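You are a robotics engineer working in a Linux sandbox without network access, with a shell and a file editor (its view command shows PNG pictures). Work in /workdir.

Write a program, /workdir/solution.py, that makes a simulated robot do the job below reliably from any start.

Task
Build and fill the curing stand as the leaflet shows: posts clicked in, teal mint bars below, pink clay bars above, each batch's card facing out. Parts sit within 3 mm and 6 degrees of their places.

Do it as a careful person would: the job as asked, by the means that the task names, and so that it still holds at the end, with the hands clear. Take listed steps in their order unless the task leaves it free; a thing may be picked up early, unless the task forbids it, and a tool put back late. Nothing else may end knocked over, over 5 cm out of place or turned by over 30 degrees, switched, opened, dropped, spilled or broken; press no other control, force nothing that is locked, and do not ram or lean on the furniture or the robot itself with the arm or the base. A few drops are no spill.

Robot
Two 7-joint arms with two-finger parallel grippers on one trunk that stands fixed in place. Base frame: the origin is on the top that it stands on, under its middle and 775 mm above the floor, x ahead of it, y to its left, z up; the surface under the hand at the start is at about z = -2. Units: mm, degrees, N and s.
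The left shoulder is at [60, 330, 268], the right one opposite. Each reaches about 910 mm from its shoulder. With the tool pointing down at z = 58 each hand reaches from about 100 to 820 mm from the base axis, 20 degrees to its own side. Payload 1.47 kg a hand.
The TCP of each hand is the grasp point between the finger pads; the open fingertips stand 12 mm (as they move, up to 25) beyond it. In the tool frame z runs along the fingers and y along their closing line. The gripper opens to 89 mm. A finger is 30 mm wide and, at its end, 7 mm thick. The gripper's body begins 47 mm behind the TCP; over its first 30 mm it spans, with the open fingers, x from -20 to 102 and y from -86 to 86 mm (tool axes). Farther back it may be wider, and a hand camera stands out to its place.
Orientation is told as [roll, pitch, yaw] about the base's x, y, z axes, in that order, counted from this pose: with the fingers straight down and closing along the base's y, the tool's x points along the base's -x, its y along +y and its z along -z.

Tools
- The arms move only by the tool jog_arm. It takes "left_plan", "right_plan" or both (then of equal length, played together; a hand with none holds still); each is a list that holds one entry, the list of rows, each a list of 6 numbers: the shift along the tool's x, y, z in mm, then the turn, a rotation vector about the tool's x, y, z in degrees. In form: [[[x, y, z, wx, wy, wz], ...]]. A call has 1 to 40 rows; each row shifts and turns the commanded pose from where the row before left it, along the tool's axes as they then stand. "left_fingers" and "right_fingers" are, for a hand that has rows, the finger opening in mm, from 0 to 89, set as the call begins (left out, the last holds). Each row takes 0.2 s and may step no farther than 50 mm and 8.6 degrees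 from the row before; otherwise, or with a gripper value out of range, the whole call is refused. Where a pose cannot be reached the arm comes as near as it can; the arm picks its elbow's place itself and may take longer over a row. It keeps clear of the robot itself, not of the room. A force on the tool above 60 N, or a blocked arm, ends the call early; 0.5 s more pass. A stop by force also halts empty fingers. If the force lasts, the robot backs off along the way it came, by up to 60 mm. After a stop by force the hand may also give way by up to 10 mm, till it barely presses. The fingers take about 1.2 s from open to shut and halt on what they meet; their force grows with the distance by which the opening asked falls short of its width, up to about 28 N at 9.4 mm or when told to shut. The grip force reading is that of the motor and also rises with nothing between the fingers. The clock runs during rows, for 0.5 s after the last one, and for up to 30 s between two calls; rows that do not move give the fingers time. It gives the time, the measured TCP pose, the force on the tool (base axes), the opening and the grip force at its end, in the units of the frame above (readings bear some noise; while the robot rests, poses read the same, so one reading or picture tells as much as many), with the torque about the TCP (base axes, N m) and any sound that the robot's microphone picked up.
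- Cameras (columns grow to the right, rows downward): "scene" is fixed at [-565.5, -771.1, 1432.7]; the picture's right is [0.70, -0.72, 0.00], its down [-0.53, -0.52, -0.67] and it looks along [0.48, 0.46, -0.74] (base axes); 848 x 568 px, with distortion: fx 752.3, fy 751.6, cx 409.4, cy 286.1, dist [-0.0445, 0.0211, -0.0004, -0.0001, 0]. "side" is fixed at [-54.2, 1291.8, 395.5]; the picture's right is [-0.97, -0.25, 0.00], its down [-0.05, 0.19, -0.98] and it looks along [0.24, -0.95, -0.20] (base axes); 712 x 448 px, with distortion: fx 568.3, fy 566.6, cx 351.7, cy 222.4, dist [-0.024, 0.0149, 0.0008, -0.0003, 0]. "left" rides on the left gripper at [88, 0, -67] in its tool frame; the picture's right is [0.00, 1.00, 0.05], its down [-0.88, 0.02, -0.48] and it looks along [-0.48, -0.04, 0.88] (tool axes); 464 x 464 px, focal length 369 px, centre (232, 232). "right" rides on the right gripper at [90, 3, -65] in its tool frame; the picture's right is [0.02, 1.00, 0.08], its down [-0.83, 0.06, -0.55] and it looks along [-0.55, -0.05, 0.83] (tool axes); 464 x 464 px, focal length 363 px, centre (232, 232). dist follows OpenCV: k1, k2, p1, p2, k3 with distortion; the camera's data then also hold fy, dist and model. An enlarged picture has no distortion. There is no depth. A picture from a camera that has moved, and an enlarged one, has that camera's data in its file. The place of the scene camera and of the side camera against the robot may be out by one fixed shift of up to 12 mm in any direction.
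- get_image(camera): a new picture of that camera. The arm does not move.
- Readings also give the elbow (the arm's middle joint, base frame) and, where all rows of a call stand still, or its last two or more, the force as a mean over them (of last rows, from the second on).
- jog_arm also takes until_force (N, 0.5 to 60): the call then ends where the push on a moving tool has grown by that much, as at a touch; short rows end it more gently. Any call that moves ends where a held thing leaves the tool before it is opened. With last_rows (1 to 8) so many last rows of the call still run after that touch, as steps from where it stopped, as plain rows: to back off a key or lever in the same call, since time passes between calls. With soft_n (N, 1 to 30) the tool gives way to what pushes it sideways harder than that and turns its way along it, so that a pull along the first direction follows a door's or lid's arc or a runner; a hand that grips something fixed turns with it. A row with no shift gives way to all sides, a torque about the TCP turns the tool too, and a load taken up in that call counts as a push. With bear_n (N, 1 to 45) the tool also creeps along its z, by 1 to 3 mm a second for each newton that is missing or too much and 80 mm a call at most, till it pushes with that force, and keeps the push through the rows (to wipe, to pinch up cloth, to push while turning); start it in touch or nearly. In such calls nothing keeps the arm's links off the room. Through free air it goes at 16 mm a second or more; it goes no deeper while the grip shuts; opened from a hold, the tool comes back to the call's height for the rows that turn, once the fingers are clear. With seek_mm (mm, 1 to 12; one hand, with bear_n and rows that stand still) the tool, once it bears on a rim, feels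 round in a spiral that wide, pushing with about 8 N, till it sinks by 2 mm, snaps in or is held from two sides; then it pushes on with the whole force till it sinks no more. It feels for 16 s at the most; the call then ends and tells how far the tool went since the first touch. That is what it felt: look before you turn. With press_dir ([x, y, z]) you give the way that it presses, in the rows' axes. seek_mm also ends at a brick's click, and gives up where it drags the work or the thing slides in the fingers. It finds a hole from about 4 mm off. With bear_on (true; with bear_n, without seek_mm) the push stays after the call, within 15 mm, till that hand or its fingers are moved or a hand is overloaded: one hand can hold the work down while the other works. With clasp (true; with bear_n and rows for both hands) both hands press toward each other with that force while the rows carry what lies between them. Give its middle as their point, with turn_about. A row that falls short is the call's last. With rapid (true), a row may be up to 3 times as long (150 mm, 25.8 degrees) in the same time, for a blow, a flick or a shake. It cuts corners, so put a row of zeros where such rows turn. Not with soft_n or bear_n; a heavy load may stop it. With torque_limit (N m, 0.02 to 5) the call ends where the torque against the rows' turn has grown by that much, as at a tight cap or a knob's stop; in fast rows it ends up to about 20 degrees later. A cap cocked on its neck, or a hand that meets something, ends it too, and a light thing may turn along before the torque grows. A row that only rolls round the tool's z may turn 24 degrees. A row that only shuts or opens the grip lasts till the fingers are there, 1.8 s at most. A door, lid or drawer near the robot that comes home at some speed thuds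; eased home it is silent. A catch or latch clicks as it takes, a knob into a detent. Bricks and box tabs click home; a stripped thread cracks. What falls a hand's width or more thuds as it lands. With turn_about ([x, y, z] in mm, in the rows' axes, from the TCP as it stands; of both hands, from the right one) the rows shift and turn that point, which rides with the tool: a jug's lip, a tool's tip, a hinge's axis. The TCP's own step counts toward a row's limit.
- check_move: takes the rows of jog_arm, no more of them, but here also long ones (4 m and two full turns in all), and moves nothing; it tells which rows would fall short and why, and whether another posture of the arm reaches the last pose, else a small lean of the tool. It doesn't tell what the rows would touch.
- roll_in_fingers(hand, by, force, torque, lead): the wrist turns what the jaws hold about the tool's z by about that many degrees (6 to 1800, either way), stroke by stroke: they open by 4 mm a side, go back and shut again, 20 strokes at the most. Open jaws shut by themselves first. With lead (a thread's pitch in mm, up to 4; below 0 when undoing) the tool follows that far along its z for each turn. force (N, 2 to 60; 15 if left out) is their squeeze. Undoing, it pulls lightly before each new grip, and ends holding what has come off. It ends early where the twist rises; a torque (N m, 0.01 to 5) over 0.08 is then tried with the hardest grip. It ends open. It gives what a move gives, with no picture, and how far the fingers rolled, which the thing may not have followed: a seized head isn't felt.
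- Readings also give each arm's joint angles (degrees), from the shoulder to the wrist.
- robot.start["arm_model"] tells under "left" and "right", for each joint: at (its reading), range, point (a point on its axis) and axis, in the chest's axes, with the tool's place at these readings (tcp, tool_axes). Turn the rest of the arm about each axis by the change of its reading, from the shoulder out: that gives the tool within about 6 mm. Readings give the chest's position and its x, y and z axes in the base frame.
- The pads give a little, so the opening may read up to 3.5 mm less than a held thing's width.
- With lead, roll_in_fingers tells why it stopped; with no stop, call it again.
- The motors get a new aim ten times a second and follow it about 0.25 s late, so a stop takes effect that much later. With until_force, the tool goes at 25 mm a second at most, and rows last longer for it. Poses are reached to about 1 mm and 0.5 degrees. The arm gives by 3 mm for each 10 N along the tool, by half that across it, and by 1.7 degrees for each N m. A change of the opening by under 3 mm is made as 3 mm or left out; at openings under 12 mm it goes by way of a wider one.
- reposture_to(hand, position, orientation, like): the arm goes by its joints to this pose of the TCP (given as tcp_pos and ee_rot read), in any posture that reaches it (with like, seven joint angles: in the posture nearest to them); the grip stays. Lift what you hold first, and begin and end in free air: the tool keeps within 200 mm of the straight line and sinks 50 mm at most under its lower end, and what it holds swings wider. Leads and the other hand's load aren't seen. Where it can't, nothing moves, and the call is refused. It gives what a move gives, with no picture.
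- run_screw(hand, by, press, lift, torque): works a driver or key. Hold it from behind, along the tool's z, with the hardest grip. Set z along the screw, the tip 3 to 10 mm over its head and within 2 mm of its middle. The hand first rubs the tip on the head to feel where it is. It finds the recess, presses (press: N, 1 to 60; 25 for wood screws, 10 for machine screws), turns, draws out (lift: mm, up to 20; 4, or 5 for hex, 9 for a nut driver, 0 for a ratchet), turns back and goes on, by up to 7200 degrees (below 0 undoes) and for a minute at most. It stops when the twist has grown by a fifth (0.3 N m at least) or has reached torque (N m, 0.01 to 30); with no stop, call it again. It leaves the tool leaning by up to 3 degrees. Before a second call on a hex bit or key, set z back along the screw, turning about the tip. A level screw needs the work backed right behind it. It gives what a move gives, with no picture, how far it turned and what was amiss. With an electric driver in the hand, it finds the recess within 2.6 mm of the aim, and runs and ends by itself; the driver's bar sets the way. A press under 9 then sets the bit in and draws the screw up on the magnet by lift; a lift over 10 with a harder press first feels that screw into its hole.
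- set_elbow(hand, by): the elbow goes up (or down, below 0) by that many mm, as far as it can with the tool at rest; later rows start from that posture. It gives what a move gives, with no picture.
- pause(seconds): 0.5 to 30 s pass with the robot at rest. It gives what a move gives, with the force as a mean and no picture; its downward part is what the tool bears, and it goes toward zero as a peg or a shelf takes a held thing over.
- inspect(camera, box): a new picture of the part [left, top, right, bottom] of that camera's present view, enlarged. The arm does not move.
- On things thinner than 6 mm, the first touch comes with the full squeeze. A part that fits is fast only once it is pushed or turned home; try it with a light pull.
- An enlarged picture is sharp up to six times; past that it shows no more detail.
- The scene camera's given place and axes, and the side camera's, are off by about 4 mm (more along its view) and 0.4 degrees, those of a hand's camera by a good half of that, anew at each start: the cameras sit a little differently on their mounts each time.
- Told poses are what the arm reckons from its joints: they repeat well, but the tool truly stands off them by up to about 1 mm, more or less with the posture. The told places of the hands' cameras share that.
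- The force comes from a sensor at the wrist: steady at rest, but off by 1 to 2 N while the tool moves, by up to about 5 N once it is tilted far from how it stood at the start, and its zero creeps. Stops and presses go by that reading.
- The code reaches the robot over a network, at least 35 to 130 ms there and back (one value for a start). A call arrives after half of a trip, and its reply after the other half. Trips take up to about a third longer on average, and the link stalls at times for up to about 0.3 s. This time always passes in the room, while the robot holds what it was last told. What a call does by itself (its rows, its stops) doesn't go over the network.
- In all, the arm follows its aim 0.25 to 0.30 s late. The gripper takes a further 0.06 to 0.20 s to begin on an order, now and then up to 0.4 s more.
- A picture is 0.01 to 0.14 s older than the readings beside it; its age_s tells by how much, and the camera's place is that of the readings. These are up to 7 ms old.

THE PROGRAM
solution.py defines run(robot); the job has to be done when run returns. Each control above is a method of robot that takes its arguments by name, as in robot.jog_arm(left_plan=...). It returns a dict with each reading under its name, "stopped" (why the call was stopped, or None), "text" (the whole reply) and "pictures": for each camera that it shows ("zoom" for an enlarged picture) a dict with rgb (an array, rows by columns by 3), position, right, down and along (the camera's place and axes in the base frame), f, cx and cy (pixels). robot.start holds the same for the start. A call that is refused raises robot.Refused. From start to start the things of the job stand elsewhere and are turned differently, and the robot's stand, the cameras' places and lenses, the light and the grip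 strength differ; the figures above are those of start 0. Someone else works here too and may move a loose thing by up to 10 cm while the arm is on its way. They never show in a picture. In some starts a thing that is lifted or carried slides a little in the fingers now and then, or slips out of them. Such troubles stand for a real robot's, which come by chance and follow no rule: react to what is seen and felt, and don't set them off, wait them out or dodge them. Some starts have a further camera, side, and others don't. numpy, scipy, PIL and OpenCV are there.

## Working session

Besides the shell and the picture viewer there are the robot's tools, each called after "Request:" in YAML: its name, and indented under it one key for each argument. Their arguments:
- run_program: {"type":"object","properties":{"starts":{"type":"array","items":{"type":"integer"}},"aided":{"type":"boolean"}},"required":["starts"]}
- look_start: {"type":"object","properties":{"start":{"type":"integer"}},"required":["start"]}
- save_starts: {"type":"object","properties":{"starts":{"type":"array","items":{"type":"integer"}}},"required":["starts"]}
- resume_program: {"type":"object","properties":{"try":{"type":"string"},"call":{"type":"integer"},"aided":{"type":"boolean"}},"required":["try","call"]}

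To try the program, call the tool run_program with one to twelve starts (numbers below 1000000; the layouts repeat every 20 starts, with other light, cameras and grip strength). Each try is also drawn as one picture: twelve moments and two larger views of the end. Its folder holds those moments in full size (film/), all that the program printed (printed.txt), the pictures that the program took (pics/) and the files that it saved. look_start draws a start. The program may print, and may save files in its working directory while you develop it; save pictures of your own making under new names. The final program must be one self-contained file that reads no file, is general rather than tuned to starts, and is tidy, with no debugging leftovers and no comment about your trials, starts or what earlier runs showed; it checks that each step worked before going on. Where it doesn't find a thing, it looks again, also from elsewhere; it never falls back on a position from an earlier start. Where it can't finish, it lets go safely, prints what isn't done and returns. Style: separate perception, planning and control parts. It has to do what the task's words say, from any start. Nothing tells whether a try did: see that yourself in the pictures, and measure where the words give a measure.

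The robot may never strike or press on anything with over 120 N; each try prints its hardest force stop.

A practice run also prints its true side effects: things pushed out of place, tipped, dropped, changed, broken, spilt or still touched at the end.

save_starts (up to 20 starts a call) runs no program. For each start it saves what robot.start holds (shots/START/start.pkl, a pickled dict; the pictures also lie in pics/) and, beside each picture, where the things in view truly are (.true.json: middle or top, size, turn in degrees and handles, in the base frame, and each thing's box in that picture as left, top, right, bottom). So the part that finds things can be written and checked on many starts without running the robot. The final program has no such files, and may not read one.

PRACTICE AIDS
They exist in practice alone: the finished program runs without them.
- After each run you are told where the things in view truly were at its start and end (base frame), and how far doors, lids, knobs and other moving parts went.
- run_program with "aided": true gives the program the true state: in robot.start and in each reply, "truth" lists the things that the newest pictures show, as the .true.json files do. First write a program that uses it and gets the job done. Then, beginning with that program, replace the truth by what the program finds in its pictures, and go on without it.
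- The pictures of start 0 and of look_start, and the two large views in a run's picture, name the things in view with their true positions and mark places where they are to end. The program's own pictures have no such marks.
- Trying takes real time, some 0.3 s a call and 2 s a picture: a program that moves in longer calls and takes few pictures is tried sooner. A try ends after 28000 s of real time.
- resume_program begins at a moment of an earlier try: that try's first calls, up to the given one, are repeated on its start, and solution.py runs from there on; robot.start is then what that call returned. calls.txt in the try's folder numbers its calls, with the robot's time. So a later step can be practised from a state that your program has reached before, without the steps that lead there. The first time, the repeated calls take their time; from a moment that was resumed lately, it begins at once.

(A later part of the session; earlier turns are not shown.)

```bash
cd /workdir && python3 dev/sum.py 014 | cut -c1-260 | head -300
```

```text
== 014_start0
TAKE mint bar right [ 236. -287. 28.] w63 slant 10 cost 7.0 call 120
 !! jog_arm 127 stopped in row 6 (right hand): the held thing left the tool; the commanded pose is now the measured one []
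Looking again: the mint bar slipped out of the fingers.
TAKE mint bar right [ 362. -201. 26.] w63 slant 10 cost 4.2 call 158
 fit20 take post 1 0.91 [ 5.8 -2.3 -2.4 0. -0.1 6.7]
TAKE mint bar right [ 65. -215. 28.] w22 slant 20 cost 12.4 call 190
 REFUSED reposture_to it found no way there; nothing moved
 REFUSED reposture_to it found no way there; nothing moved
 REFUSED reposture_to it found no way there; nothing moved
Looking again: the right arm stopped on its way.
TAKE mint bar right [ 65. -215. 28.] w22 slant 20 cost 11.8 call 198
 REFUSED reposture_to it found no way there; nothing moved
 REFUSED reposture_to it found no way there; nothing moved
 REFUSED reposture_to it found no way there; nothing moved
Looking again: the right arm stopped on its way.
TAKE mint bar right [ 65. -215. 28.] w22 slant 20 cost 12.2 call 203
 REFUSED reposture_to it found no way there; nothing moved
 REFUSED reposture_to it found no way there; nothing moved
 REFUSED reposture_to it found no way there; nothing moved
Looking again: the right arm stopped on its way.
TAKE mint bar right [ 65. -215. 28.] w22 slant 20 cost 12.7 call 208
 REFUSED reposture_to it found no way there; nothing moved
 REFUSED reposture_to it found no way there; nothing moved
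 REFUSED reposture_to it found no way there; nothing moved
Looking again: the right arm stopped on its way.
TAKE mint bar right [ 65. -215. 28.] w22 slant 20 cost 13.6 call 212
 REFUSED reposture_to it found no way there; nothing moved
 REFUSED reposture_to it found no way there; nothing moved
 REFUSED reposture_to it found no way there; nothing moved
Looking again: the right arm stopped on its way.
TAKE mint card left [416. 413. 2.] w2 slant 3 cost 4.3 call 231
 seat False [ -2.6 -1.8 -13.1 0.2 5.9 -0.2] F [ 0.3 -0.1 0.5]
TAKE post right [ 428. -213. 104.] w14 slant 0 cost 1.3 call 314
 fit42 take post 1 0.77 [-2.5 6.9 -2.2 0.2 -0.1 8.2]
TAKE clay bar left [293. 235. 27.] w22 slant 0 cost 3.0 call 442
 !! jog_arm 450 stopped in row 8 (left hand): the held thing left the tool; the commanded pose is now the measured one []
Looking again: the clay bar slipped out of the fingers.
 fit78 update mint bar 2 0.44 [ 0.9 -2.8 0.5 0.1 0. 0.7]
TAKE clay bar left [128. 205. 27.] w63 slant 20 cost 10.6 call 482
 REFUSED reposture_to it found no way there; nothing moved
 REFUSED reposture_to it found no way there; nothing moved
 REFUSED reposture_to it found no way there; nothing moved
Looking again: the left arm stopped on its way.
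TAKE clay bar left [128. 205. 27.] w63 slant 20 cost 10.6 call 488
 REFUSED reposture_to it found no way there; nothing moved
 REFUSED reposture_to it found no way there; nothing moved
 REFUSED reposture_to it found no way there; nothing moved
Looking again: the left arm stopped on its way.
TAKE clay bar left [128. 205. 27.] w63 slant 20 cost 10.9 call 494
 REFUSED reposture_to it found no way there; nothing moved
 REFUSED reposture_to it found no way there; nothing moved
 REFUSED reposture_to it found no way there; nothing moved
Looking again: the left arm stopped on its way.
TAKE clay bar left [128. 205. 27.] w63 slant 20 cost 11.2 call 500
 REFUSED reposture_to it found no way there; nothing moved
 REFUSED reposture_to it found no way there; nothing moved
 REFUSED reposture_to it found no way there; nothing moved
Looking again: the left arm stopped on its way.
TAKE clay bar left [128. 205. 27.] w63 slant 20 cost 11.4 call 506
 REFUSED reposture_to it found no way there; nothing moved
 REFUSED reposture_to it found no way there; nothing moved
 REFUSED reposture_to it found no way there; nothing moved
Looking again: the left arm stopped on its way.
TAKE clay card right [ 380. -312. 2.] w2 slant 2 cost 4.3 call 543
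 fit104 update mint bar 1 0.55 [ 3. 1.8 0. -0.1 0. -5.5] err [-2.6 4.7 -0.5] tilt 0
 fit106 update mint bar 2 0.48 [-0.2 1.1 0.2 -0. 0. -1.1]
 fit107 update mint card 2 0.66 [-0.1 3. -0.3 5.1 0. 0.4]
The stand is built and filled.
END t 922.9 real 830 cpu 52
== 014_start8
TAKE mint bar left [650. 332. 18.] w73 slant 0 cost 0.8 call 120
 fit10 put mint bar 1 0.92 [-1.4 0.1 -7.6 0.1 0.9 -0.1] err [ 0.2 -0.3 0.1] tilt 0
TAKE mint bar right [236. 344. 17.] w73 slant 0 cost 4.9 call 157
 REFUSED reposture_to it found no way there; nothing moved
 REFUSED reposture_to it found no way there; nothing moved
 REFUSED reposture_to it found no way there; nothing moved
Looking again: the right arm stopped on its way.
TAKE mint bar right [236. 344. 17.] w73 slant 0 cost 4.9 call 163
 REFUSED reposture_to it found no way there; nothing moved
 REFUSED reposture_to it found no way there; nothing moved
 REFUSED reposture_to it found no way there; nothing moved
Looking again: the right arm stopped on its way.
TAKE mint bar right [236. 344. 17.] w73 slant 0 cost 5.9 call 168
Looking again: the right arm has no free way.
TAKE mint bar right [236. 344. 17.] w73 slant 0 cost 5.6 call 169
 REFUSED reposture_to it found no way there; nothing moved
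 REFUSED reposture_to it found no way there; nothing moved
 REFUSED reposture_to it found no way there; nothing moved
Looking again: the right arm stopped on its way.
TAKE mint bar right [236. 344. 17.] w73 slant 0 cost 5.5 call 173
 REFUSED reposture_to it found no way there; nothing moved
 REFUSED reposture_to it found no way there; nothing moved
 REFUSED reposture_to it found no way there; nothing moved
Looking again: the right arm stopped on its way.
TAKE mint bar right [236. 344. 17.] w73 slant 0 cost 5.9 call 177
 REFUSED reposture_to it found no way there; nothing moved
 REFUSED reposture_to it found no way there; nothing moved
 REFUSED reposture_to it found no way there; nothing moved
Looking again: the right arm stopped on its way.
TAKE mint bar right [236. 344. 17.] w73 slant 0 cost 6.0 call 181
 REFUSED reposture_to it found no way there; nothing moved
 REFUSED reposture_to it found no way there; nothing moved
 REFUSED reposture_to it found no way there; nothing moved
Looking again: the right arm stopped on its way.
TAKE mint card left [455. 429. -6.] w2 slant 1 cost 3.1 call 218
 !! jog_arm 226 stopped in row 7 (left hand): the held thing left the tool; the commanded pose is now the measured one []
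Looking again: the mint card slipped out of the fingers.
 searched 4 [455.7 428.4 30. ] False missing {'mint card': 1}
 searched 4 [455.7 428.4 30. ] True missing {'mint card': 1}
 searched 10 None False missing {'mint card': 1}
 searched 10 None True missing {'mint card': 1}
Looking again: a mint card is nowhere to be seen.
 searched 4 [455.7 428.4 30. ] False missing {'mint card': 1}
 searched 4 [455.7 428.4 30. ] True missing {'mint card': 1}
 searched 10 None False missing {'mint card': 1}
 searched 10 None True missing {'mint card': 1}
Looking again: a mint card is nowhere to be seen.
 searched 4 [455.7 428.4 30. ] False missing {'mint card': 1}
 searched 4 [455.7 428.4 30. ] True missing {'mint card': 1}
 searched 10 None False missing {'mint card': 1}
 searched 10 None True missing {'mint card': 1}
Looking again: a mint card is nowhere to be seen.
 searched 4 [455.7 428.4 30. ] False missing {'mint card': 1}
 searched 4 [455.7 428.4 30. ] True missing {'mint card': 1}
 searched 10 None False missing {'mint card': 1}
 searched 10 None True missing {'mint card': 1}
Looking again: a mint card is nowhere to be seen.
 searched 4 [455.7 428.4 30. ] False missing {'mint card': 1}
 searched 4 [455.7 428.4 30. ] True missing {'mint card': 1}
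 searched 10 None False missing {'mint card': 1}
 searched 10 None True missing {'mint card': 1}
Looking again: a mint card is nowhere to be seen.
 searched 4 [455.7 428.4 30. ] False missing {'mint card': 1}
 searched 4 [455.7 428.4 30. ] True missing {'mint card': 1}
 searched 10 None False missing {'mint card': 1}
 searched 10 None True missing {'mint card': 1}
Looking again: a mint card is nowhere to be seen.
 searched 4 [455.7 428.4 30. ] False missing {'mint card': 1}
 searched 4 [455.7 428.4 30. ] True missing {'mint card': 1}
 searched 10 None False missing {'mint card': 1}
 searched 10 None True missing {'mint card': 1}
Looking again: a mint card is nowhere to be seen.
 searched 4 [455.7 428.4 30. ] False missing {'mint card': 1}
 searched 4 [455.7 428.4 30. ] True missing {'mint card': 1}
 searched 10 None False missing {'mint card': 1}
 searched 10 None True missing {'mint card': 1}
Looking again: a mint card is nowhere to be seen.
 searched 4 [455.7 428.4 30. ] False missing {'mint card': 1}
 searched 4 [455.7 428.4 30. ] True missing {'mint card': 1}
 searched 10 None False missing {'mint card': 1}
 searched 10 None True missing {'mint card': 1}
Looking again: a mint card is nowhere to be seen.
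Looking again: the right arm has no free way.
Looking again: the right arm has no free way.
Not done: 1 x mint card, 4 x post, 1 x upper shelf, 6 x clay bar, 1 x clay card.
END t 908.5 real 700 cpu 75
== 014_start9
TAKE post right [ 603. -459. 103.] w17 slant 0 cost 0.8 call 269
 seek ['the right tool went since the first touch: [-1.3, -0.7, -12.0]', 'heard: snap', 'stopped in row 3 (right hand): it sank and bears again, or is held from two sides; the commanded pose is now th
TAKE upper shelf right [ 200. -149. -7.] w42 slant 10 cost 5.4 call 301
 fit52 put upper shelf 1 0.86 [ 2.1 -0.1 -0.8 -0.1 -12.3 0.5] err [-1.2 0.4 0.8] tilt 12
TAKE clay bar right [ 426. -670. 22.] w73 slant 0 cost 0.6 call 369
 rack [ 0.5 1.5 -0. 0. -0. 0. ] 0.71
TAKE clay card right [ 562. -556. -2.] w2 slant 1 cost 3.3 call 419
 fit80 update mint bar 1 0.76 [-0. 1.7 8.6 -0.4 1.2 -0.2] err [ 1.6 0.3 10.1] tilt 0
 fit81 update mint bar 1 0.61 [3.4 0. 0. 0. 0. 6.3] err [-1.4 -3.4 1.8] tilt 0
 fit84 update mint card 1 0.61 [-2.1 1. -0. 0.6 0. 3.2] err [-0. 2.6 1.3] tilt 0
 fit86 update post 1 0.80 [-1.8 0.4 6.8 0.4 0.1 8.2]
Looking again: there is no way to take the mint bar.
 fit97 update mint bar 1 0.74 [-2.3 1.3 -0. 0. -0. -0.2] err [0.4 2.9 0.9] tilt 0
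 fit100 update mint bar 1 0.69 [-1.6 2. -0. 0. -0. -1.6] err [0.6 3. 0.6] tilt 0
 searched 4 [508.6 -13.7 34.1] False missing {'mint bar': 1}
 searched 4 [508.6 -13.7 34.1] True missing {'mint bar': 1}
 fit114 update mint bar 1 0.60 [-1.3 -3.6 0.2 0. -0.1 -2.2] err [-5.4 0.9 1.9] tilt 0
 fit119 update post 1 0.26 [-5.4 0.1 -0.3 -0. -0.1 3. ]
 searched 10 None False missing {'mint bar': 1}
 searched 10 None True missing {'mint bar': 1}
Looking again: a mint bar is nowhere to be seen.
 fit130 update mint bar 1 0.71 [ 1.1 4. -4.2 1.3 -3.4 2.4] err [ 2.4 -0.9 -2.4] tilt 0
 searched 4 [508.6 -13.7 34.1] False missing {'mint bar': 1}
 searched 4 [508.6 -13.7 34.1] True missing {'mint bar': 1}
 fit145 update mint bar 1 0.83 [-2.1 0.8 0. 0. -0. 1.4] err [-0.1 2.7 1. ] tilt 0
 fit150 update post 1 0.43 [ 1.3 -0. -0.7 -0. -0.2 2.7]
 fit151 update upper shelf 2 0.46 [-0.1 0.7 0.4 -0. -0. -0.2]
 searched 10 None False missing {'mint bar': 1}
 searched 10 None True missing {'mint bar': 1}
Looking again: there is no way to take the mint bar.
 searched 4 [ 517.4 -106.9 34.1] False missing {'mint bar': 2}
 searched 4 [ 517.4 -106.9 34.1] True missing {'mint bar': 2}
 fit179 update mint bar 1 0.70 [-2.8 -0.3 0. 0. -0. -0.2] err [-1.2 3.3 1. ] tilt 0
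 fit180 update mint bar 1 0.73 [-1.8 0.2 2.8 2.3 -3.7 0.9] err [-1.2 3.1 3.5] tilt 0
 fit184 update post 3 0.42 [-0.1 0.5 0.8 -0.1 -0. -2.6]
 searched 10 None False missing {'mint bar': 2}
 searched 10 None True missing {'mint bar': 2}
Looking again: a mint bar is nowhere to be seen.
 fit195 update mint bar 1 0.81 [ 0.6 -1.1 0.1 0. 0.1 2.6] err [-2.5 -0.9 0.9] tilt 0
 fit196 update mint bar 1 0.74 [ 2.3 -1.4 0. 0.1 -0. -1.1] err [-2.5 -1.1 0.7] tilt 0
 searched 4 [ 517.4 -106.9 34.1] False missing {'mint bar': 2}
 searched 4 [ 517.4 -106.9 34.1] True missing {'mint bar': 2}
 fit209 update mint bar 1 0.83 [-1.9 0.9 0. 0. -0. 0.8] err [0. 2.5 1. ] tilt 0
 fit211 update post 1 0.35 [ 0.8 1.3 -0. -0. -0. 0.6]
 fit213 update post 2 0.39 [ 1.1 0.3 -0.4 0. -0.2 6.7]
 searched 10 None False missing {'mint bar': 2, 'post': 1}
 searched 10 None True missing {'mint bar': 2}
Looking again: a mint bar is nowhere to be seen.
 searched 4 [535.9 31.1 34.1] False missing {'mint bar': 2}
 searched 4 [535.9 31.1 34.1] True missing {'mint bar': 2}
 fit238 update post 1 0.54 [ 1.5 -0.6 -0.1 -0. 0. -1.1]
 fit240 update post 1 0.32 [ 4.8 -2.7 0. 0. -0. 0.2]
 fit244 update clay bar 1 0.75 [ 1.6 0.4 -0.3 1.7 -5.2 2.2] err [ 0.9 -2. 0.8] tilt 0
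 searched 10 None False missing {'mint bar': 2}
 searched 10 None True missing {'mint bar': 2}
Looking again: a mint bar is nowhere to be seen.
 fit252 update mint card 1 0.55 [ 6.3 3.3 0. 0.6 -0. -0.7] err [ 3. -5.6 1.3] tilt 0
 searched 4 [535.9 31.1 34.1] False missing {'mint bar': 2}
 searched 4 [535.9 31.1 34.1] True missing {'mint bar': 2}
 fit262 update mint bar 1 0.88 [-4.9 -0. 0. 0. -0. 5.5] err [-1.1 5.4 1. ] tilt 0
 fit263 update mint bar 1 0.70 [-1.1 -1. 1.7 -1.8 -0.6 0.6] err [-2.5 0.8 2.6] tilt 0
 fit267 update post 3 0.40 [ 0.4 0.1 0.1 -0.1 -0.2 3.9]
 fit270 update clay bar 1 0.72 [ 3.6 0.1 0. -1.9 -4.5 0.2] err [0.1 4. 0.7] tilt 0
 searched 10 None False missing {'mint bar': 2}
 searched 10 None True missing {'mint bar': 2}
Looking again: there is no way to take the mint bar.
 fit281 update post 1 0.67 [-0.3 3.6 7.7 -2.3 0.4 14.4]
 searched 4 [ 520.9 -191.6 34.1] False missing {'mint bar': 3}
 searched 4 [ 520.9 -191.6 34.1] True missing {'mint bar': 3}
 fit298 update post 3 0.50 [ 0.5 0.7 0.1 0. -0.1 4. ]
 fit299 update upper shelf 1 0.45 [-0.5 0.8 0.1 -0. 0. -0. ] err [-1.1 0.6 0.8] tilt 0
 fit307 update post 1 0.00 [ 0. 0. 0. 0. -0.1 -0. ]
 searched 10 None False missing {'mint bar': 3, 'post': 1}
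 searched 10 None True missing {'mint bar': 3}
Looking again: a mint bar is nowhere to be seen.
 fit309 update post 4 0.19 [ 6. -10.7 -6.7 -4.1 16.2 -26.4]
 searched 4 [ 29.3 -737.6 34.1] False missing {'mint bar': 3, 'post': 1}
 searched 4 [ 29.3 -737.6 34.1] True missing {'mint bar': 3, 'post': 1}
 fit311 update mint bar 1 0.88 [ 3.9 0.7 0.1 0. -0.1 4.7] err [-0.5 4.7 1.6] tilt 0
 fit316 update post 2 0.50 [-0.4 0.6 0.8 0.1 0.1 -3.1]
 fit317 update post 2 0.44 [ 0.2 0.8 0.3 -0. 0. -1.5]
 fit318 update upper shelf 2 0.50 [-0.1 1. 0.1 -0. 0. -0.1]
 searched 10 None False missing {'mint bar': 3, 'post': 2}
 searched 10 None True missing {'mint bar': 3}
Looking again: a mint bar is nowhere to be seen.
 searched 4 [ 496.4 -285.4 34.1] False missing {'mint bar': 3}
 searched 4 [ 496.4 -285.4 34.1] True missing {'mint bar': 3}
 fit340 update mint bar 1 0.67 [-1.5 -1.9 -0.1 0. -0.1 5.6] err [-3.3 2.7 0.5] tilt 0
 fit352 update post 1 0.02 [ 3.5 -1.5 4.4 -1.5 -0.3 1.1]
 fit353 update post 2 0.08 [ 2.3 -0.5 0.4 1.1 -4.1 -7.7]
 searched 10 None False missing {'mint bar': 3, 'post': 2}
 searched 10 None True missing {'mint bar': 3}
Looking again: a mint bar is nowhere to be seen.
 searched 4 [321.1 460.9 34.1] False missing {'mint bar': 3}
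 searched 4 [321.1 460.9 34.1] True missing {'mint bar': 3}
 REFUSED reposture_to it found no way there; nothing moved
 REFUSED reposture_to it found no way there; nothing moved
 fit359 update post 1 0.76 [-0.1 -1.3 0.2 -4.9 7.4 -3.4]
 fit360 update post 1 0.41 [-12.6 -1.7 28.4 0.9 0.6 -0.1]
 fit361 update upper shelf 1 0.53 [-0. 0.8 0. -0. 0. -0.1] err [-1. 0.1 0.7] tilt 0
 fit364 update clay bar 1 0.78 [ 1.4 -1.4 1.2 0. 0. -0.7] err [-0.5 1.9 2.3] tilt 0
 fit369 update post 1 0.03 [ 1.8 -1.1 0.6 -0.3 3.4 7.4]
 fit370 update post 2 0.28 [-13.5 11.2 -7. 9.4 -11.5 -7.9]
 searched 10 None False missing {'mint bar': 3, 'post': 2}
 searched 10 None True missing {'mint bar': 3}
Looking again: a mint bar is nowhere to be seen.
Not done: 3 x mint bar, 2 x post.
END t 1694.6 real 1633 cpu 450
== 014_start13
TAKE mint bar left [163. 111. 27.] w68 slant 0 cost 4.9 call 155
Looking again: the left arm has no free way.
TAKE mint bar left [163. 111. 27.] w68 slant 0 cost 4.3 call 157
Looking again: the left arm has no free way.
TAKE mint bar right [ 71. -145. 26.] w68 slant 10 cost 8.0 call 174
Looking again: the left arm has no free way.
TAKE mint bar right [ 71. -145. 26.] w68 slant 10 cost 7.4 call 174
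Looking again: the left arm has no free way.
TAKE mint bar right [ 71. -145. 26.] w68 slant 10 cost 8.0 call 174
Looking again: the left arm has no free way.
TAKE mint bar right [ 71. -145. 26.] w68 slant 10 cost 8.1 call 174
Looking again: the left arm has no free way.
TAKE mint bar right [ 71. -145. 26.] w68 slant 10 cost 8.2 call 174
Looking again: the left arm has no free way.
TAKE mint bar right [ 71. -145. 26.] w68 slant 10 cost 8.8 call 174
Looking again: the left arm has no free way.
TAKE mint bar right [ 71. -145. 26.] w68 slant 10 cost 7.7 call 174
Looking again: the left arm has no free way.
TAKE mint bar right [ 71. -145. 26.] w68 slant 10 cost 8.4 call 174
Looking again: the left arm has no free way.
TAKE mint bar right [ 71. -145. 26.] w68 slant 30 cost 10.6 call 174
Looking again: the left arm has no free way.
TAKE mint bar right [ 71. -145. 26.] w68 slant 10 cost 8.7 call 174
Looking again: the left arm has no free way.
TAKE mint bar right [ 71. -145. 26.] w68 slant 10 cost 8.2 call 174
Looking again: the left arm has no free way.
TAKE mint bar right [ 71. -145. 26.] w68 slant 10 cost 7.6 call 174
Looking again: the left arm has no free way.
Not done: 1 x mint bar, 1 x mint card, 4 x post, 1 x upper shelf, 6 x clay bar, 1 x clay card.
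END t 275.9 real 252 cpu 34
== 014_start14
TAKE mint bar left [356. 398. 10.] w69 slant 20 cost 13.8 call 159
 fit19 leave mint bar 1 0.83 [-0.2 0.7 0.4 0.1 -0. 0. ] err [ 0.2 -0.4 -0.2] tilt 90
```

```bash
cd /workdir && wc -l src/*.py && cat src/70_job.py
```

```text
    18 src/00_head.py
   124 src/10_geometry.py
    50 src/20_robot_model.py
    85 src/21_chain.py
   285 src/22_parts.py
   139 src/30_view.py
    58 src/31_colours.py
   163 src/32_fit.py
   204 src/33_search.py
   107 src/34_scene.py
    30 src/40_seats.py
   146 src/50_space.py
   193 src/52_transfer.py
   173 src/60_arm.py
   150 src/62_pilot.py
    59 src/64_fitting.py
   228 src/70_job.py
  2212 total
# ======================================================================================
# Control: the job
# ======================================================================================

STEPS = ("mint bar", "mint card", "post", "upper shelf", "clay bar", "clay card")
CHECKED_STEPS = ("post", "clay card")
STEADY = np.array([0.8, 0.3, 0.8, 0.3, 0.8, 0.3])
SLID = np.array([8.0, 0.3, 8.0, 0.3, 15.0, 0.3])
ARM_ERROR = np.array([0.8, 0.8, 0.1, 0.02, 0.02, 0.15])


class Transfer:
    """Takes one thing with one arm and sets it down."""

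    def __init__(self, pilot, picking):
        self.pilot, self.scene, self.planner = pilot, pilot.scene, pilot.planner
        self.arm = pilot.rig.arm(picking.hand)
        self.picking, self.thing, self.width = picking, picking.thing, picking.width
        self.held = inverse(picking.reach.tool) @ self.thing.pose

    def take(self, needed):
        """Looks at the thing and its neighbours, whose edges must have the needed support, and lifts it."""
        arm, thing, scene = self.arm, self.thing, self.scene
        opening = min(self.width + 2 * handling(thing).taking, FULL_OPENING)
        self.pilot.park(self.pilot.rig.other(arm))
        self.pilot.travel(arm, self.picking.reach.posture)
        arm.set_fingers(opening)
        view = arm.view()
        for other in [other for other in scene.things if np.linalg.norm(other.position - thing.position) < 110]:
            if other not in scene.seated:
                scene.confirm(other, [view], needed if other is thing else needed - 0.25)
        if thing not in scene.things:
            raise Trouble(f"the {thing.name} is not where it was")
        tool = thing.pose @ inverse(self.held)
        if not np.isfinite(self.planner.tightness([tool], opening, scene.obstacles(thing), 0.0)[0]):
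            raise Trouble(f"there is no room for that grip on the {thing.name}")
        if arm.slide(tool, stride=5, until_force=6)["stopped"] or not self.grip():
            arm.set_fingers(opening)
            arm.slide(backed_off(tool, HOVER), stride=15)
            scene.lose(thing)
            raise Trouble(f"the fingers did not get hold of the {thing.name}")
        scene.take(thing)
        self.hold(inverse(nudge(step_between(tool, arm.pose) * [1, 0, 1, 0, 1, 0])) @ self.held)
        arm.back_off(HOVER, gently=20)
        self.feel()

    def grip(self):
        self.arm.set_fingers(0)
        return max(self.width - 5, 0.6) < self.arm.opening < self.width + 3

    def hold(self, held):
        self.held = held
        self.arm.load = self.thing.at(held).boxes

    def feel(self):
        if self.arm.opening < max(self.width - 6, 0.6):
            self.arm.load = []
            self.scene.last_seen = origin(self.arm.pose)
            raise Trouble(f"the {self.thing.name} slipped out of the fingers")

    def check_hold(self, view):
        """Sees how the thing sits in the fingers, and tells whether that is about as before."""
        pads = view.tool @ shift(z=fingertip_depth(self.width) - 10)
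        rating, fitted = best_fit(self.thing.at(view.tool @ self.held), [view], self.scene.screens(), (STEADY, SLID), pads)
        change = step_between(self.held, inverse(view.tool) @ fitted.pose)
        self.hold(inverse(view.tool) @ fitted.pose)
        return abs(change).max() < 6

    def put(self, seats):
        """Brings the thing into one of the seats and gives its pose there, or None if it does not go in."""
        arm, thing = self.arm, self.thing
        for _ in range(4):
            placing = self.planner.placing(arm.hand, thing, self.held, self.width, seats)
            if placing is None:
                break
            if not self.carry(placing.reach):
                seats = [seat for seat in seats if seat is not placing.seat] or seats
                continue
            view, seat = arm.view(), placing.seat
            if self.check_hold(view):
                goal = placing.goal
                if seat.rack:
                    screens = self.scene.screens(seat.rack) + thing.at(view.tool @ self.held).screens
                    seen = fit(seat.rack, [view], ARM_ERROR, shift(*origin(goal)), (2.5, 1.5), screens)
                    goal = seen.pose @ inverse(seat.rack.pose) @ goal
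                if SEATING[type(thing.shape)](arm, thing, self.held, goal @ inverse(self.held), seat.depth):
                    self.feel()
                    return placing.goal
            arm.back_off(HOVER - height_over(arm, placing.reach.tool), gently=20)
        return None

    def carry(self, reach):
        try:
            self.pilot.travel(self.arm, reach.posture)
            arrived = not self.arm.slide(backed_off(reach.tool, LOOK), stride=14, rest=1)["stopped"]
        except Trouble:
            arrived = False
        if not arrived:
            self.arm.settle()
        self.feel()
        return arrived

    def put_down_here(self):
        """Lowers the thing onto whatever is under it and gives its pose there."""
        arm = self.arm
        arm.slide(raised(arm.aim, self.scene.floor - origin(arm.pose)[2]), stride=5, until_force=4)
        return arm.pose @ self.held

    def leave(self, pose):
        arm, thing = self.arm, self.thing
        arm.set_fingers(self.width + 2 * handling(thing).leaving)
        arm.load, thing.pose = [], pose
        self.scene.things.append(thing)
        arm.back_off(HOVER, gently=28)
        self.scene.confirm(thing, [arm.view()])


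class Job:
    """Works through the leaflet's steps."""
    MOST_TROUBLES = 12

    def __init__(self, robot):
        self.rig = Rig(robot)
        self.pilot = Pilot(self.rig)
        self.lookout = Lookout(self.pilot)
        self.scene, self.busy_hand = None, HANDS[1]

    def left_to_do(self):
        seated = [thing.name for thing in self.scene.seated] if self.scene else []
        return {name: PARTS[name][2] - seated.count(name) for name in STEPS if seated.count(name) < PARTS[name][2]}

    def work(self):
        self.scene = self.lookout.get_to_know()
        troubles, fewest = 0, np.inf
        while self.left_to_do() and troubles < self.MOST_TROUBLES:
            try:
                if self.scene.missing():
                    self.lookout.find_missing()
                name = next(iter(self.left_to_do()))
                self.advance(name, troubles)
                self.tick_off(name)
                if name in CHECKED_STEPS and name not in self.left_to_do():
                    self.lookout.look_around(self.scene.base.position)
            except Trouble as trouble:
                print(f"Looking again: {trouble}.")
            left = sum(self.left_to_do().values())
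            troubles, fewest = (0, left) if left < fewest else (troubles + 1, fewest)

    def open_work(self, name):
        """The loose parts of that name, and their empty seats."""
        scene = self.scene
        seats = [seat for seat in seats_for(name, scene)
                 if not any(thing.name == name and seat.misfit(thing) < 3 for thing in scene.seated)]
        return [thing for thing in scene.named(name) if thing not in scene.seated], seats

    def tick_off(self, name):
        """Notes the parts that are seen in their seats; a post must also have clicked."""
        for thing, seat in itertools.product(*self.open_work(name)):
            if seat.misfit(thing) < 1:
                if isinstance(thing.shape, Post):
                    self.press_home(thing)
                self.scene.seated.append(thing)

    def advance(self, name, troubles):
        """Brings a part of that name to its seat. Failing that, sets it or a neighbour on a free spot."""
        self.tick_off(name)
        loose, seats = self.open_work(name)
        if not seats or self.move(loose, seats, troubles):
            return
        if not loose:
            raise Trouble(f"a {name} is nowhere to be seen")
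        standing = [thing for thing in self.scene.things if thing not in self.scene.seated]
        distances = [min(np.linalg.norm((other.position - thing.position)[:2]) for thing in loose) for other in standing]
        for distance, thing in sorted(zip(distances, standing), key=lambda entry: entry[0]):
            if distance < 200 and self.move([thing], self.pilot.planner.free_seats(thing), troubles):
                return
        self.scene.lose(loose[0])
        raise Trouble(f"there is no way to take the {name}")

    def move(self, things, seats, troubles):
        """Moves one of the things toward one of the seats, and tells whether there was a way to try that."""
        planner = self.pilot.planner
        picking = seats and planner.picking(things, seats, self.busy_hand, whim=max(troubles - 1, 0))
        if not picking:
            return False
        self.busy_hand, self.rig.clicked = picking.hand, False
        transfer, thing = Transfer(self.pilot, picking), picking.thing
        transfer.take(needed=0.6 - 0.08 * troubles)
        pose = transfer.put(seats)
        if pose is None:
            pose = transfer.put(planner.free_seats(thing) or [Seat(thing.name, thing.pose, depth=seats[0].depth)])
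        transfer.leave(transfer.put_down_here() if pose is None else pose)
        return True

    def press_home(self, post):
        """Presses on the post's pin with the shut fingertips until it clicks or goes no deeper."""
        rig = self.rig
        if not rig.clicked:
            plan = self.pilot.planner.pressing(post, self.busy_hand, heading(-rig.arm(self.busy_hand).pose[:3, 0]))
            if plan is None:
                raise Trouble("there is no way to press on the post")
            self.busy_hand, reach = plan
            arm = rig.arm(self.busy_hand)
            self.pilot.park(rig.other(arm))
            self.pilot.travel(arm, reach.posture)
            arm.slide(raised(reach.tool, 8), opening=0, stride=12, rest=1)
            for force in (18, 45):
                if not rig.clicked:
                    arm.slide(raised(reach.tool, -20), stride=1.5, until_force=force)
                    height = height_over(arm, reach.tool)
                    arm.slide(raised(reach.tool, LOOK if rig.clicked or force > 18 else 4))
            if not rig.clicked and not -8 < height < 3:
                self.scene.lose(post)
                raise Trouble("the post did not click in")
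        rig.clicked = False


def run(robot):
    job = Job(robot)
    try:
        job.work()
    except Trouble as trouble:
        print(f"Stopping: {trouble}.")
    for arm in job.rig.arms if job.pilot.planner else []:
        with suppress(Trouble):
            job.pilot.park(arm)
    left = ", ".join(f"{count} x {name}" for name, count in job.left_to_do().items())
    print(f"Not done: {left}." if left else "The stand is built and filled.")
```

```bash
cd /workdir && cat src/00_head.py src/10_geometry.py src/20_robot_model.py src/21_chain.py
```

```text
"""Builds and fills the soap curing stand with two arms.

The leaflet's order is kept: mint bars and mint card, posts, upper shelf, clay bars, clay card.
The file has five parts: geometry, part models, perception, planning and control.
Lengths are in mm, angles in degrees, and a pose is a 4 x 4 matrix in the base frame.
"""
import itertools
from contextlib import suppress
from dataclasses import dataclass, field
from functools import cached_property

import cv2
import numpy as np
from scipy import ndimage
from scipy.optimize import least_squares
from scipy.sparse import csgraph
from scipy.spatial.transform import Rotation

# ======================================================================================
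# Geometry
# ======================================================================================

HANDS = ("left", "right")
EX, EY, EZ = np.eye(3)
TOOL_DOWN = np.diag([-1.0, 1.0, -1.0, 1.0])
CORNER_SIGNS = np.array(list(itertools.product((-1.0, 1.0), repeat=3)))


def unit(vectors):
    vectors = np.asarray(vectors, float)
    return vectors / np.maximum(np.linalg.norm(vectors, axis=-1, keepdims=True), 1e-9)


def wrap(angle, period=360.0):
    return (angle + period / 2) % period - period / 2


def heading(vector):
    return float(np.degrees(np.arctan2(vector[1], vector[0])))


def shift(x=0.0, y=0.0, z=0.0):
    pose = np.eye(4)
    pose[:3, 3] = x, y, z
    return pose


def turn(x=0.0, y=0.0, z=0.0):
    """The pose that turns by a rotation vector."""
    pose = np.eye(4)
    pose[:3, :3] = cv2.Rodrigues(np.radians(np.array([x, y, z], float)))[0]
    return pose


def nudge(step):
    """The pose for three shifts and a rotation vector."""
    return shift(*step[:3]) @ turn(*step[3:6])


def inverse(pose):
    result = np.eye(4)
    result[:3, :3] = pose[:3, :3].T
    result[:3, 3] = -pose[:3, :3].T @ pose[:3, 3]
    return result


def step_between(start, end):
    """The six numbers for which start @ nudge(step) is end."""
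    relative = inverse(start) @ end
    return np.r_[relative[:3, 3], Rotation.from_matrix(relative[:3, :3]).as_rotvec(degrees=True)]


def blend(start, end, share):
    return start @ nudge(share * step_between(start, end))


def apply(pose, points):
    return np.asarray(points, float) @ pose[:3, :3].T + pose[:3, 3]


def origin(pose):
    return pose[:3, 3]


def level_pose(position, yaw):
    return shift(*position) @ turn(z=yaw)


def levelled(pose):
    return level_pose(origin(pose), heading(pose[:3, 0]))


def tool_pose(position, yaw, pitch=0.0):
    """Fingers down; a positive pitch brings the hand's camera to look more steeply down."""
    return level_pose(position, yaw) @ turn(y=pitch) @ TOOL_DOWN


def raised(pose, height):
    return shift(z=height) @ pose


def angle_between(a, b):
    return float(np.degrees(np.arccos(np.clip(unit(a) @ unit(b), -1.0, 1.0))))


@dataclass(eq=False)
class Box:
    """A cuboid around the origin of its pose."""
    pose: np.ndarray
    size: np.ndarray

    @classmethod
    def spanning(cls, frame, low, high):
        low, high = np.array(low, float), np.array(high, float)
        return cls(frame @ shift(*(low + high) / 2), abs(high - low))

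    def corners(self):
        return apply(self.pose, CORNER_SIGNS * self.size / 2)

    def distance(self, points):
        """Signed distance of points from the surface."""
        beyond = abs((points - origin(self.pose)) @ self.pose[:3, :3]) - self.size / 2
        return np.linalg.norm(np.maximum(beyond, 0), axis=-1) + np.minimum(beyond.max(-1), 0)

    def surface(self, spacing):
        """Points that cover the faces."""
        axes = [np.linspace(-1, 1, max(2, int(np.ceil(side / spacing)) + 1)) for side in self.size]
        grid = np.stack(np.meshgrid(*axes, indexing="ij"), -1).reshape(-1, 3)
        return apply(self.pose, grid[abs(grid).max(1) == 1] * self.size / 2)

    def grown(self, margin):
        return Box(self.pose, self.size + 2 * margin)

    def moved(self, pose):
        return Box(pose @ self.pose, self.size)


def stack_boxes(boxes):
    return (np.array([box.pose for box in boxes]).reshape(-1, 4, 4),
            np.array([box.size / 2 for box in boxes]).reshape(-1, 3))


# ======================================================================================
# Models of the robot and the parts
# ======================================================================================

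FULL_OPENING = 89.0
PAD_WIDTH = 30.0

# Balls that cover an arm: link, centre in the link's frame, radius.
ARM_BALLS = np.array([
    (0, 0, 0, -235, 48), (0, 0, 0, -190, 47), (0, 0, 0, -145, 47), (0, 0, 0, -100, 48),
    (0, 0, 18, -55, 50), (0, 0, -18, -55, 50), (0, 0, 40, 0, 50), (0, 0, -40, 0, 50),
    (1, 0, 22, 60, 48), (1, 0, -22, 60, 48), (1, 0, 0, 120, 52), (1, 0, 0, 170, 48),
    (2, 0, 0, 220, 50), (2, 30, 0, 265, 58), (3, 0, 40, 0, 48), (3, 0, -40, 0, 48),
    (3, -45, 25, 55, 48), (3, -45, -25, 55, 48), (3, -77, 0, 115, 50), (3, -77, 0, 180, 45),
    (4, 0, 0, -105, 45), (4, 0, 0, -50, 50), (5, 0, 33, 0, 44), (5, 0, -33, 0, 44),
    (5, -40, 0, 5, 52), (5, -76, 0, 15, 44), (5, -76, 0, 70, 42)], float)
COLUMN_BALLS, WRIST_BALLS = slice(0, 12), slice(22, None)
HAND_BALLS = np.array([(0, 0, -120, 56), (0, 0, -70, 58), (0, 55, -50, 36), (0, -55, -50, 36),
                       (0, 32, 0, 34), (0, -32, 0, 34), (90, 0, -78, 30), (58, 0, -105, 20)], float)
MAST_BALLS = np.array([(-22, 0, 25, 58), (-22, 0, 75, 58), (-95, 0, 110, 45), (-150, 0, 110, 40)]
                      + [(-25 - 0.2 * (z - 100), 0, z, 32) for z in range(130, 900, 45)]
                      + [(-130, y, 900, 90) for y in (-50, 50)], float)


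def fingertip_depth(opening):
    """How far the fingertips stand beyond the TCP; they swing on links."""
    return np.sqrt(55.0 ** 2 - (opening / 2 - 9.3) ** 2) - 30.0


def finger_boxes(opening):
    """Pads, their backs and the knuckles in the tool frame."""
    tip, inner, boxes = fingertip_depth(opening), opening / 2, []
    for side in (1, -1):
        for half_width, start, end, top, bottom in ((15, 0, 6.5, -39, 0), (9, 5, 12.5, -39, -6),
                                                    (15.5, 1.5, 17, -62, -38)):
            boxes.append(Box.spanning(np.eye(4), (-half_width, side * (inner + start), tip + top),
                                      (half_width, side * (inner + end), tip + bottom)))
    return boxes


def hand_boxes(opening):
    """Links, body and camera of a gripper in the tool frame."""
    tip, inner = fingertip_depth(opening), opening / 2
    spans = [((-26, -54, -95), (34, 54, -42)), ((-38, -52, -150), (38, 52, -95)),
             ((-57, -22, -119), (-30, 22, -80)), ((68, -22, -100), (112, 22, -52)),
             ((35, -10, -128), (80, 10, -88))]
    spans += [((-8, side * (inner + 12), -86), (8, side * (50 + 0.8 * inner), tip - 50)) for side in (1, -1)]
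    return [Box.spanning(np.eye(4), low, high) for low, high in spans]


class Chain:
    """Kinematics of one arm. All methods take stacks of postures, one in each row."""
    LINKS = np.array([[0, 0, 0], [0, 0, 0], [52.5, 0, 293], [-77.5, 0, 342.5],
                      [0, 0, 0], [-76, 0, 97], [0, 0, 150]], float)

    def __init__(self, model, chest):
        self.shoulder = np.array(model["point"][0]) + chest
        self.limits = np.array(model["range"])
        self.sense = np.ones(7)
        self.sense[::2] = np.sign(model["axis"][0][2])

    def frames(self, joints):
        """Axes of each link, and the point where it ends."""
        angles = np.radians(np.atleast_2d(joints) * self.sense)
        axes = np.tile(np.eye(3), (len(angles), 1, 1))
        point = np.tile(self.shoulder, (len(angles), 1))
        all_axes, ends = [], []
        for index, link in enumerate(self.LINKS):
            a, b = (2, 0) if index % 2 else (0, 1)
            cos, sin = np.cos(angles[:, index, None]), np.sin(angles[:, index, None])
            first, second = axes[:, :, a], axes[:, :, b]
            axes = axes.copy()
            axes[:, :, a], axes[:, :, b] = cos * first + sin * second, cos * second - sin * first
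            point = point + axes @ link
            all_axes.append(axes)
            ends.append(point)
        return np.stack(all_axes, 1), np.stack(ends, 1)

    def tool(self, joints):
        axes, ends = self.frames(joints)
        poses = np.tile(np.eye(4), (len(axes), 1, 1))
        poses[:, :3, :3] = axes[:, 6] * [-1, -1, 1]
        poses[:, :3, 3] = ends[:, 6]
        return poses

    def balls(self, joints):
        """Centres of the balls that cover the arm."""
        axes, ends = self.frames(joints)
        links = ARM_BALLS[:, 0].astype(int)
        return ends[:, np.maximum(links - 1, 0)] + np.einsum("nbij,bj->nbi", axes[:, links], ARM_BALLS[:, 1:4])

    def body(self, joints):
        """Centre and radius of each ball that covers the arm and its hand in one posture."""
        hand = apply(self.tool(joints)[0], HAND_BALLS[:, :3])
        return np.r_[np.c_[self.balls(joints)[0], ARM_BALLS[:, 4]], np.c_[hand, HAND_BALLS[:, 3]]]

    def solve(self, pose, seeds, keep_elbow=False, rounds=25):
        """The postures nearest to the seeds that give the pose, and which of them do."""
        joints = np.array(np.atleast_2d(seeds), float)
        for _ in range(rounds):
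            axes, ends = self.frames(joints)
            twist = pose[:3, :3] @ (axes[:, 6] * [-1, -1, 1]).transpose(0, 2, 1)
            error = np.c_[(origin(pose) - ends[:, 6]) / 1000, Rotation.from_matrix(twist).as_rotvec()]
            reached = abs(error).max(1) < 3e-4
            if reached.all():
                break
            spins = np.stack([axes[:, i, :, 1 if i % 2 else 2] for i in range(7)], 1) * self.sense[:, None]
            levers = (ends[:, 6:] - ends[:, [0, 0, 1, 2, 3, 4, 5]]) / 1000
            columns = np.concatenate([np.cross(spins, levers), spins], 2)
            if keep_elbow:
                columns[:, 2] = 0
            normal = columns.transpose(0, 2, 1) @ columns + 2e-5 * np.eye(6)
            change = np.degrees(columns @ np.linalg.solve(normal, error[:, :, None]))[:, :, 0]
            joints += change / np.maximum(1, abs(change).max(1, keepdims=True) / 25)
        return joints, reached

    def slack(self, joints):
        """How far each joint is from the nearer end of its range."""
        return np.minimum(joints - self.limits[:, 0], self.limits[:, 1] - joints)

    def postures(self, pose):
        """Elbow-up postures for a pose, with the elbow swung out by different amounts."""
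        swings = np.array([0, 15, -15, 30, -30, 50, -50, 75, -75], float)
        flange = origin(pose) - self.LINKS[6, 2] * pose[:3, 2] - self.shoulder
        reach = np.hypot(flange[0], flange[1])
        lift, fold = (np.interp(reach, [200, 450, 700], ends) for ends in ([-35, 5, 60], [160, 115, 40]))
        seeds = np.array([[heading(flange) - swing, lift, swing, fold, 0, 180 - lift - fold, 0]
                          for swing in swings]) * self.sense
        local = np.einsum("nij,i->nj", self.tool(seeds)[:, :3, :3], pose[:3, 0])
        seeds[:, 6] = np.degrees(np.arctan2(local[:, 1], local[:, 0])) * self.sense[6]
        joints, reached = self.solve(pose, seeds, keep_elbow=True, rounds=14)
        joints[:, ::2] = wrap(joints[:, ::2])
        return joints[reached & (self.slack(joints).min(1) > 2.5)]
```

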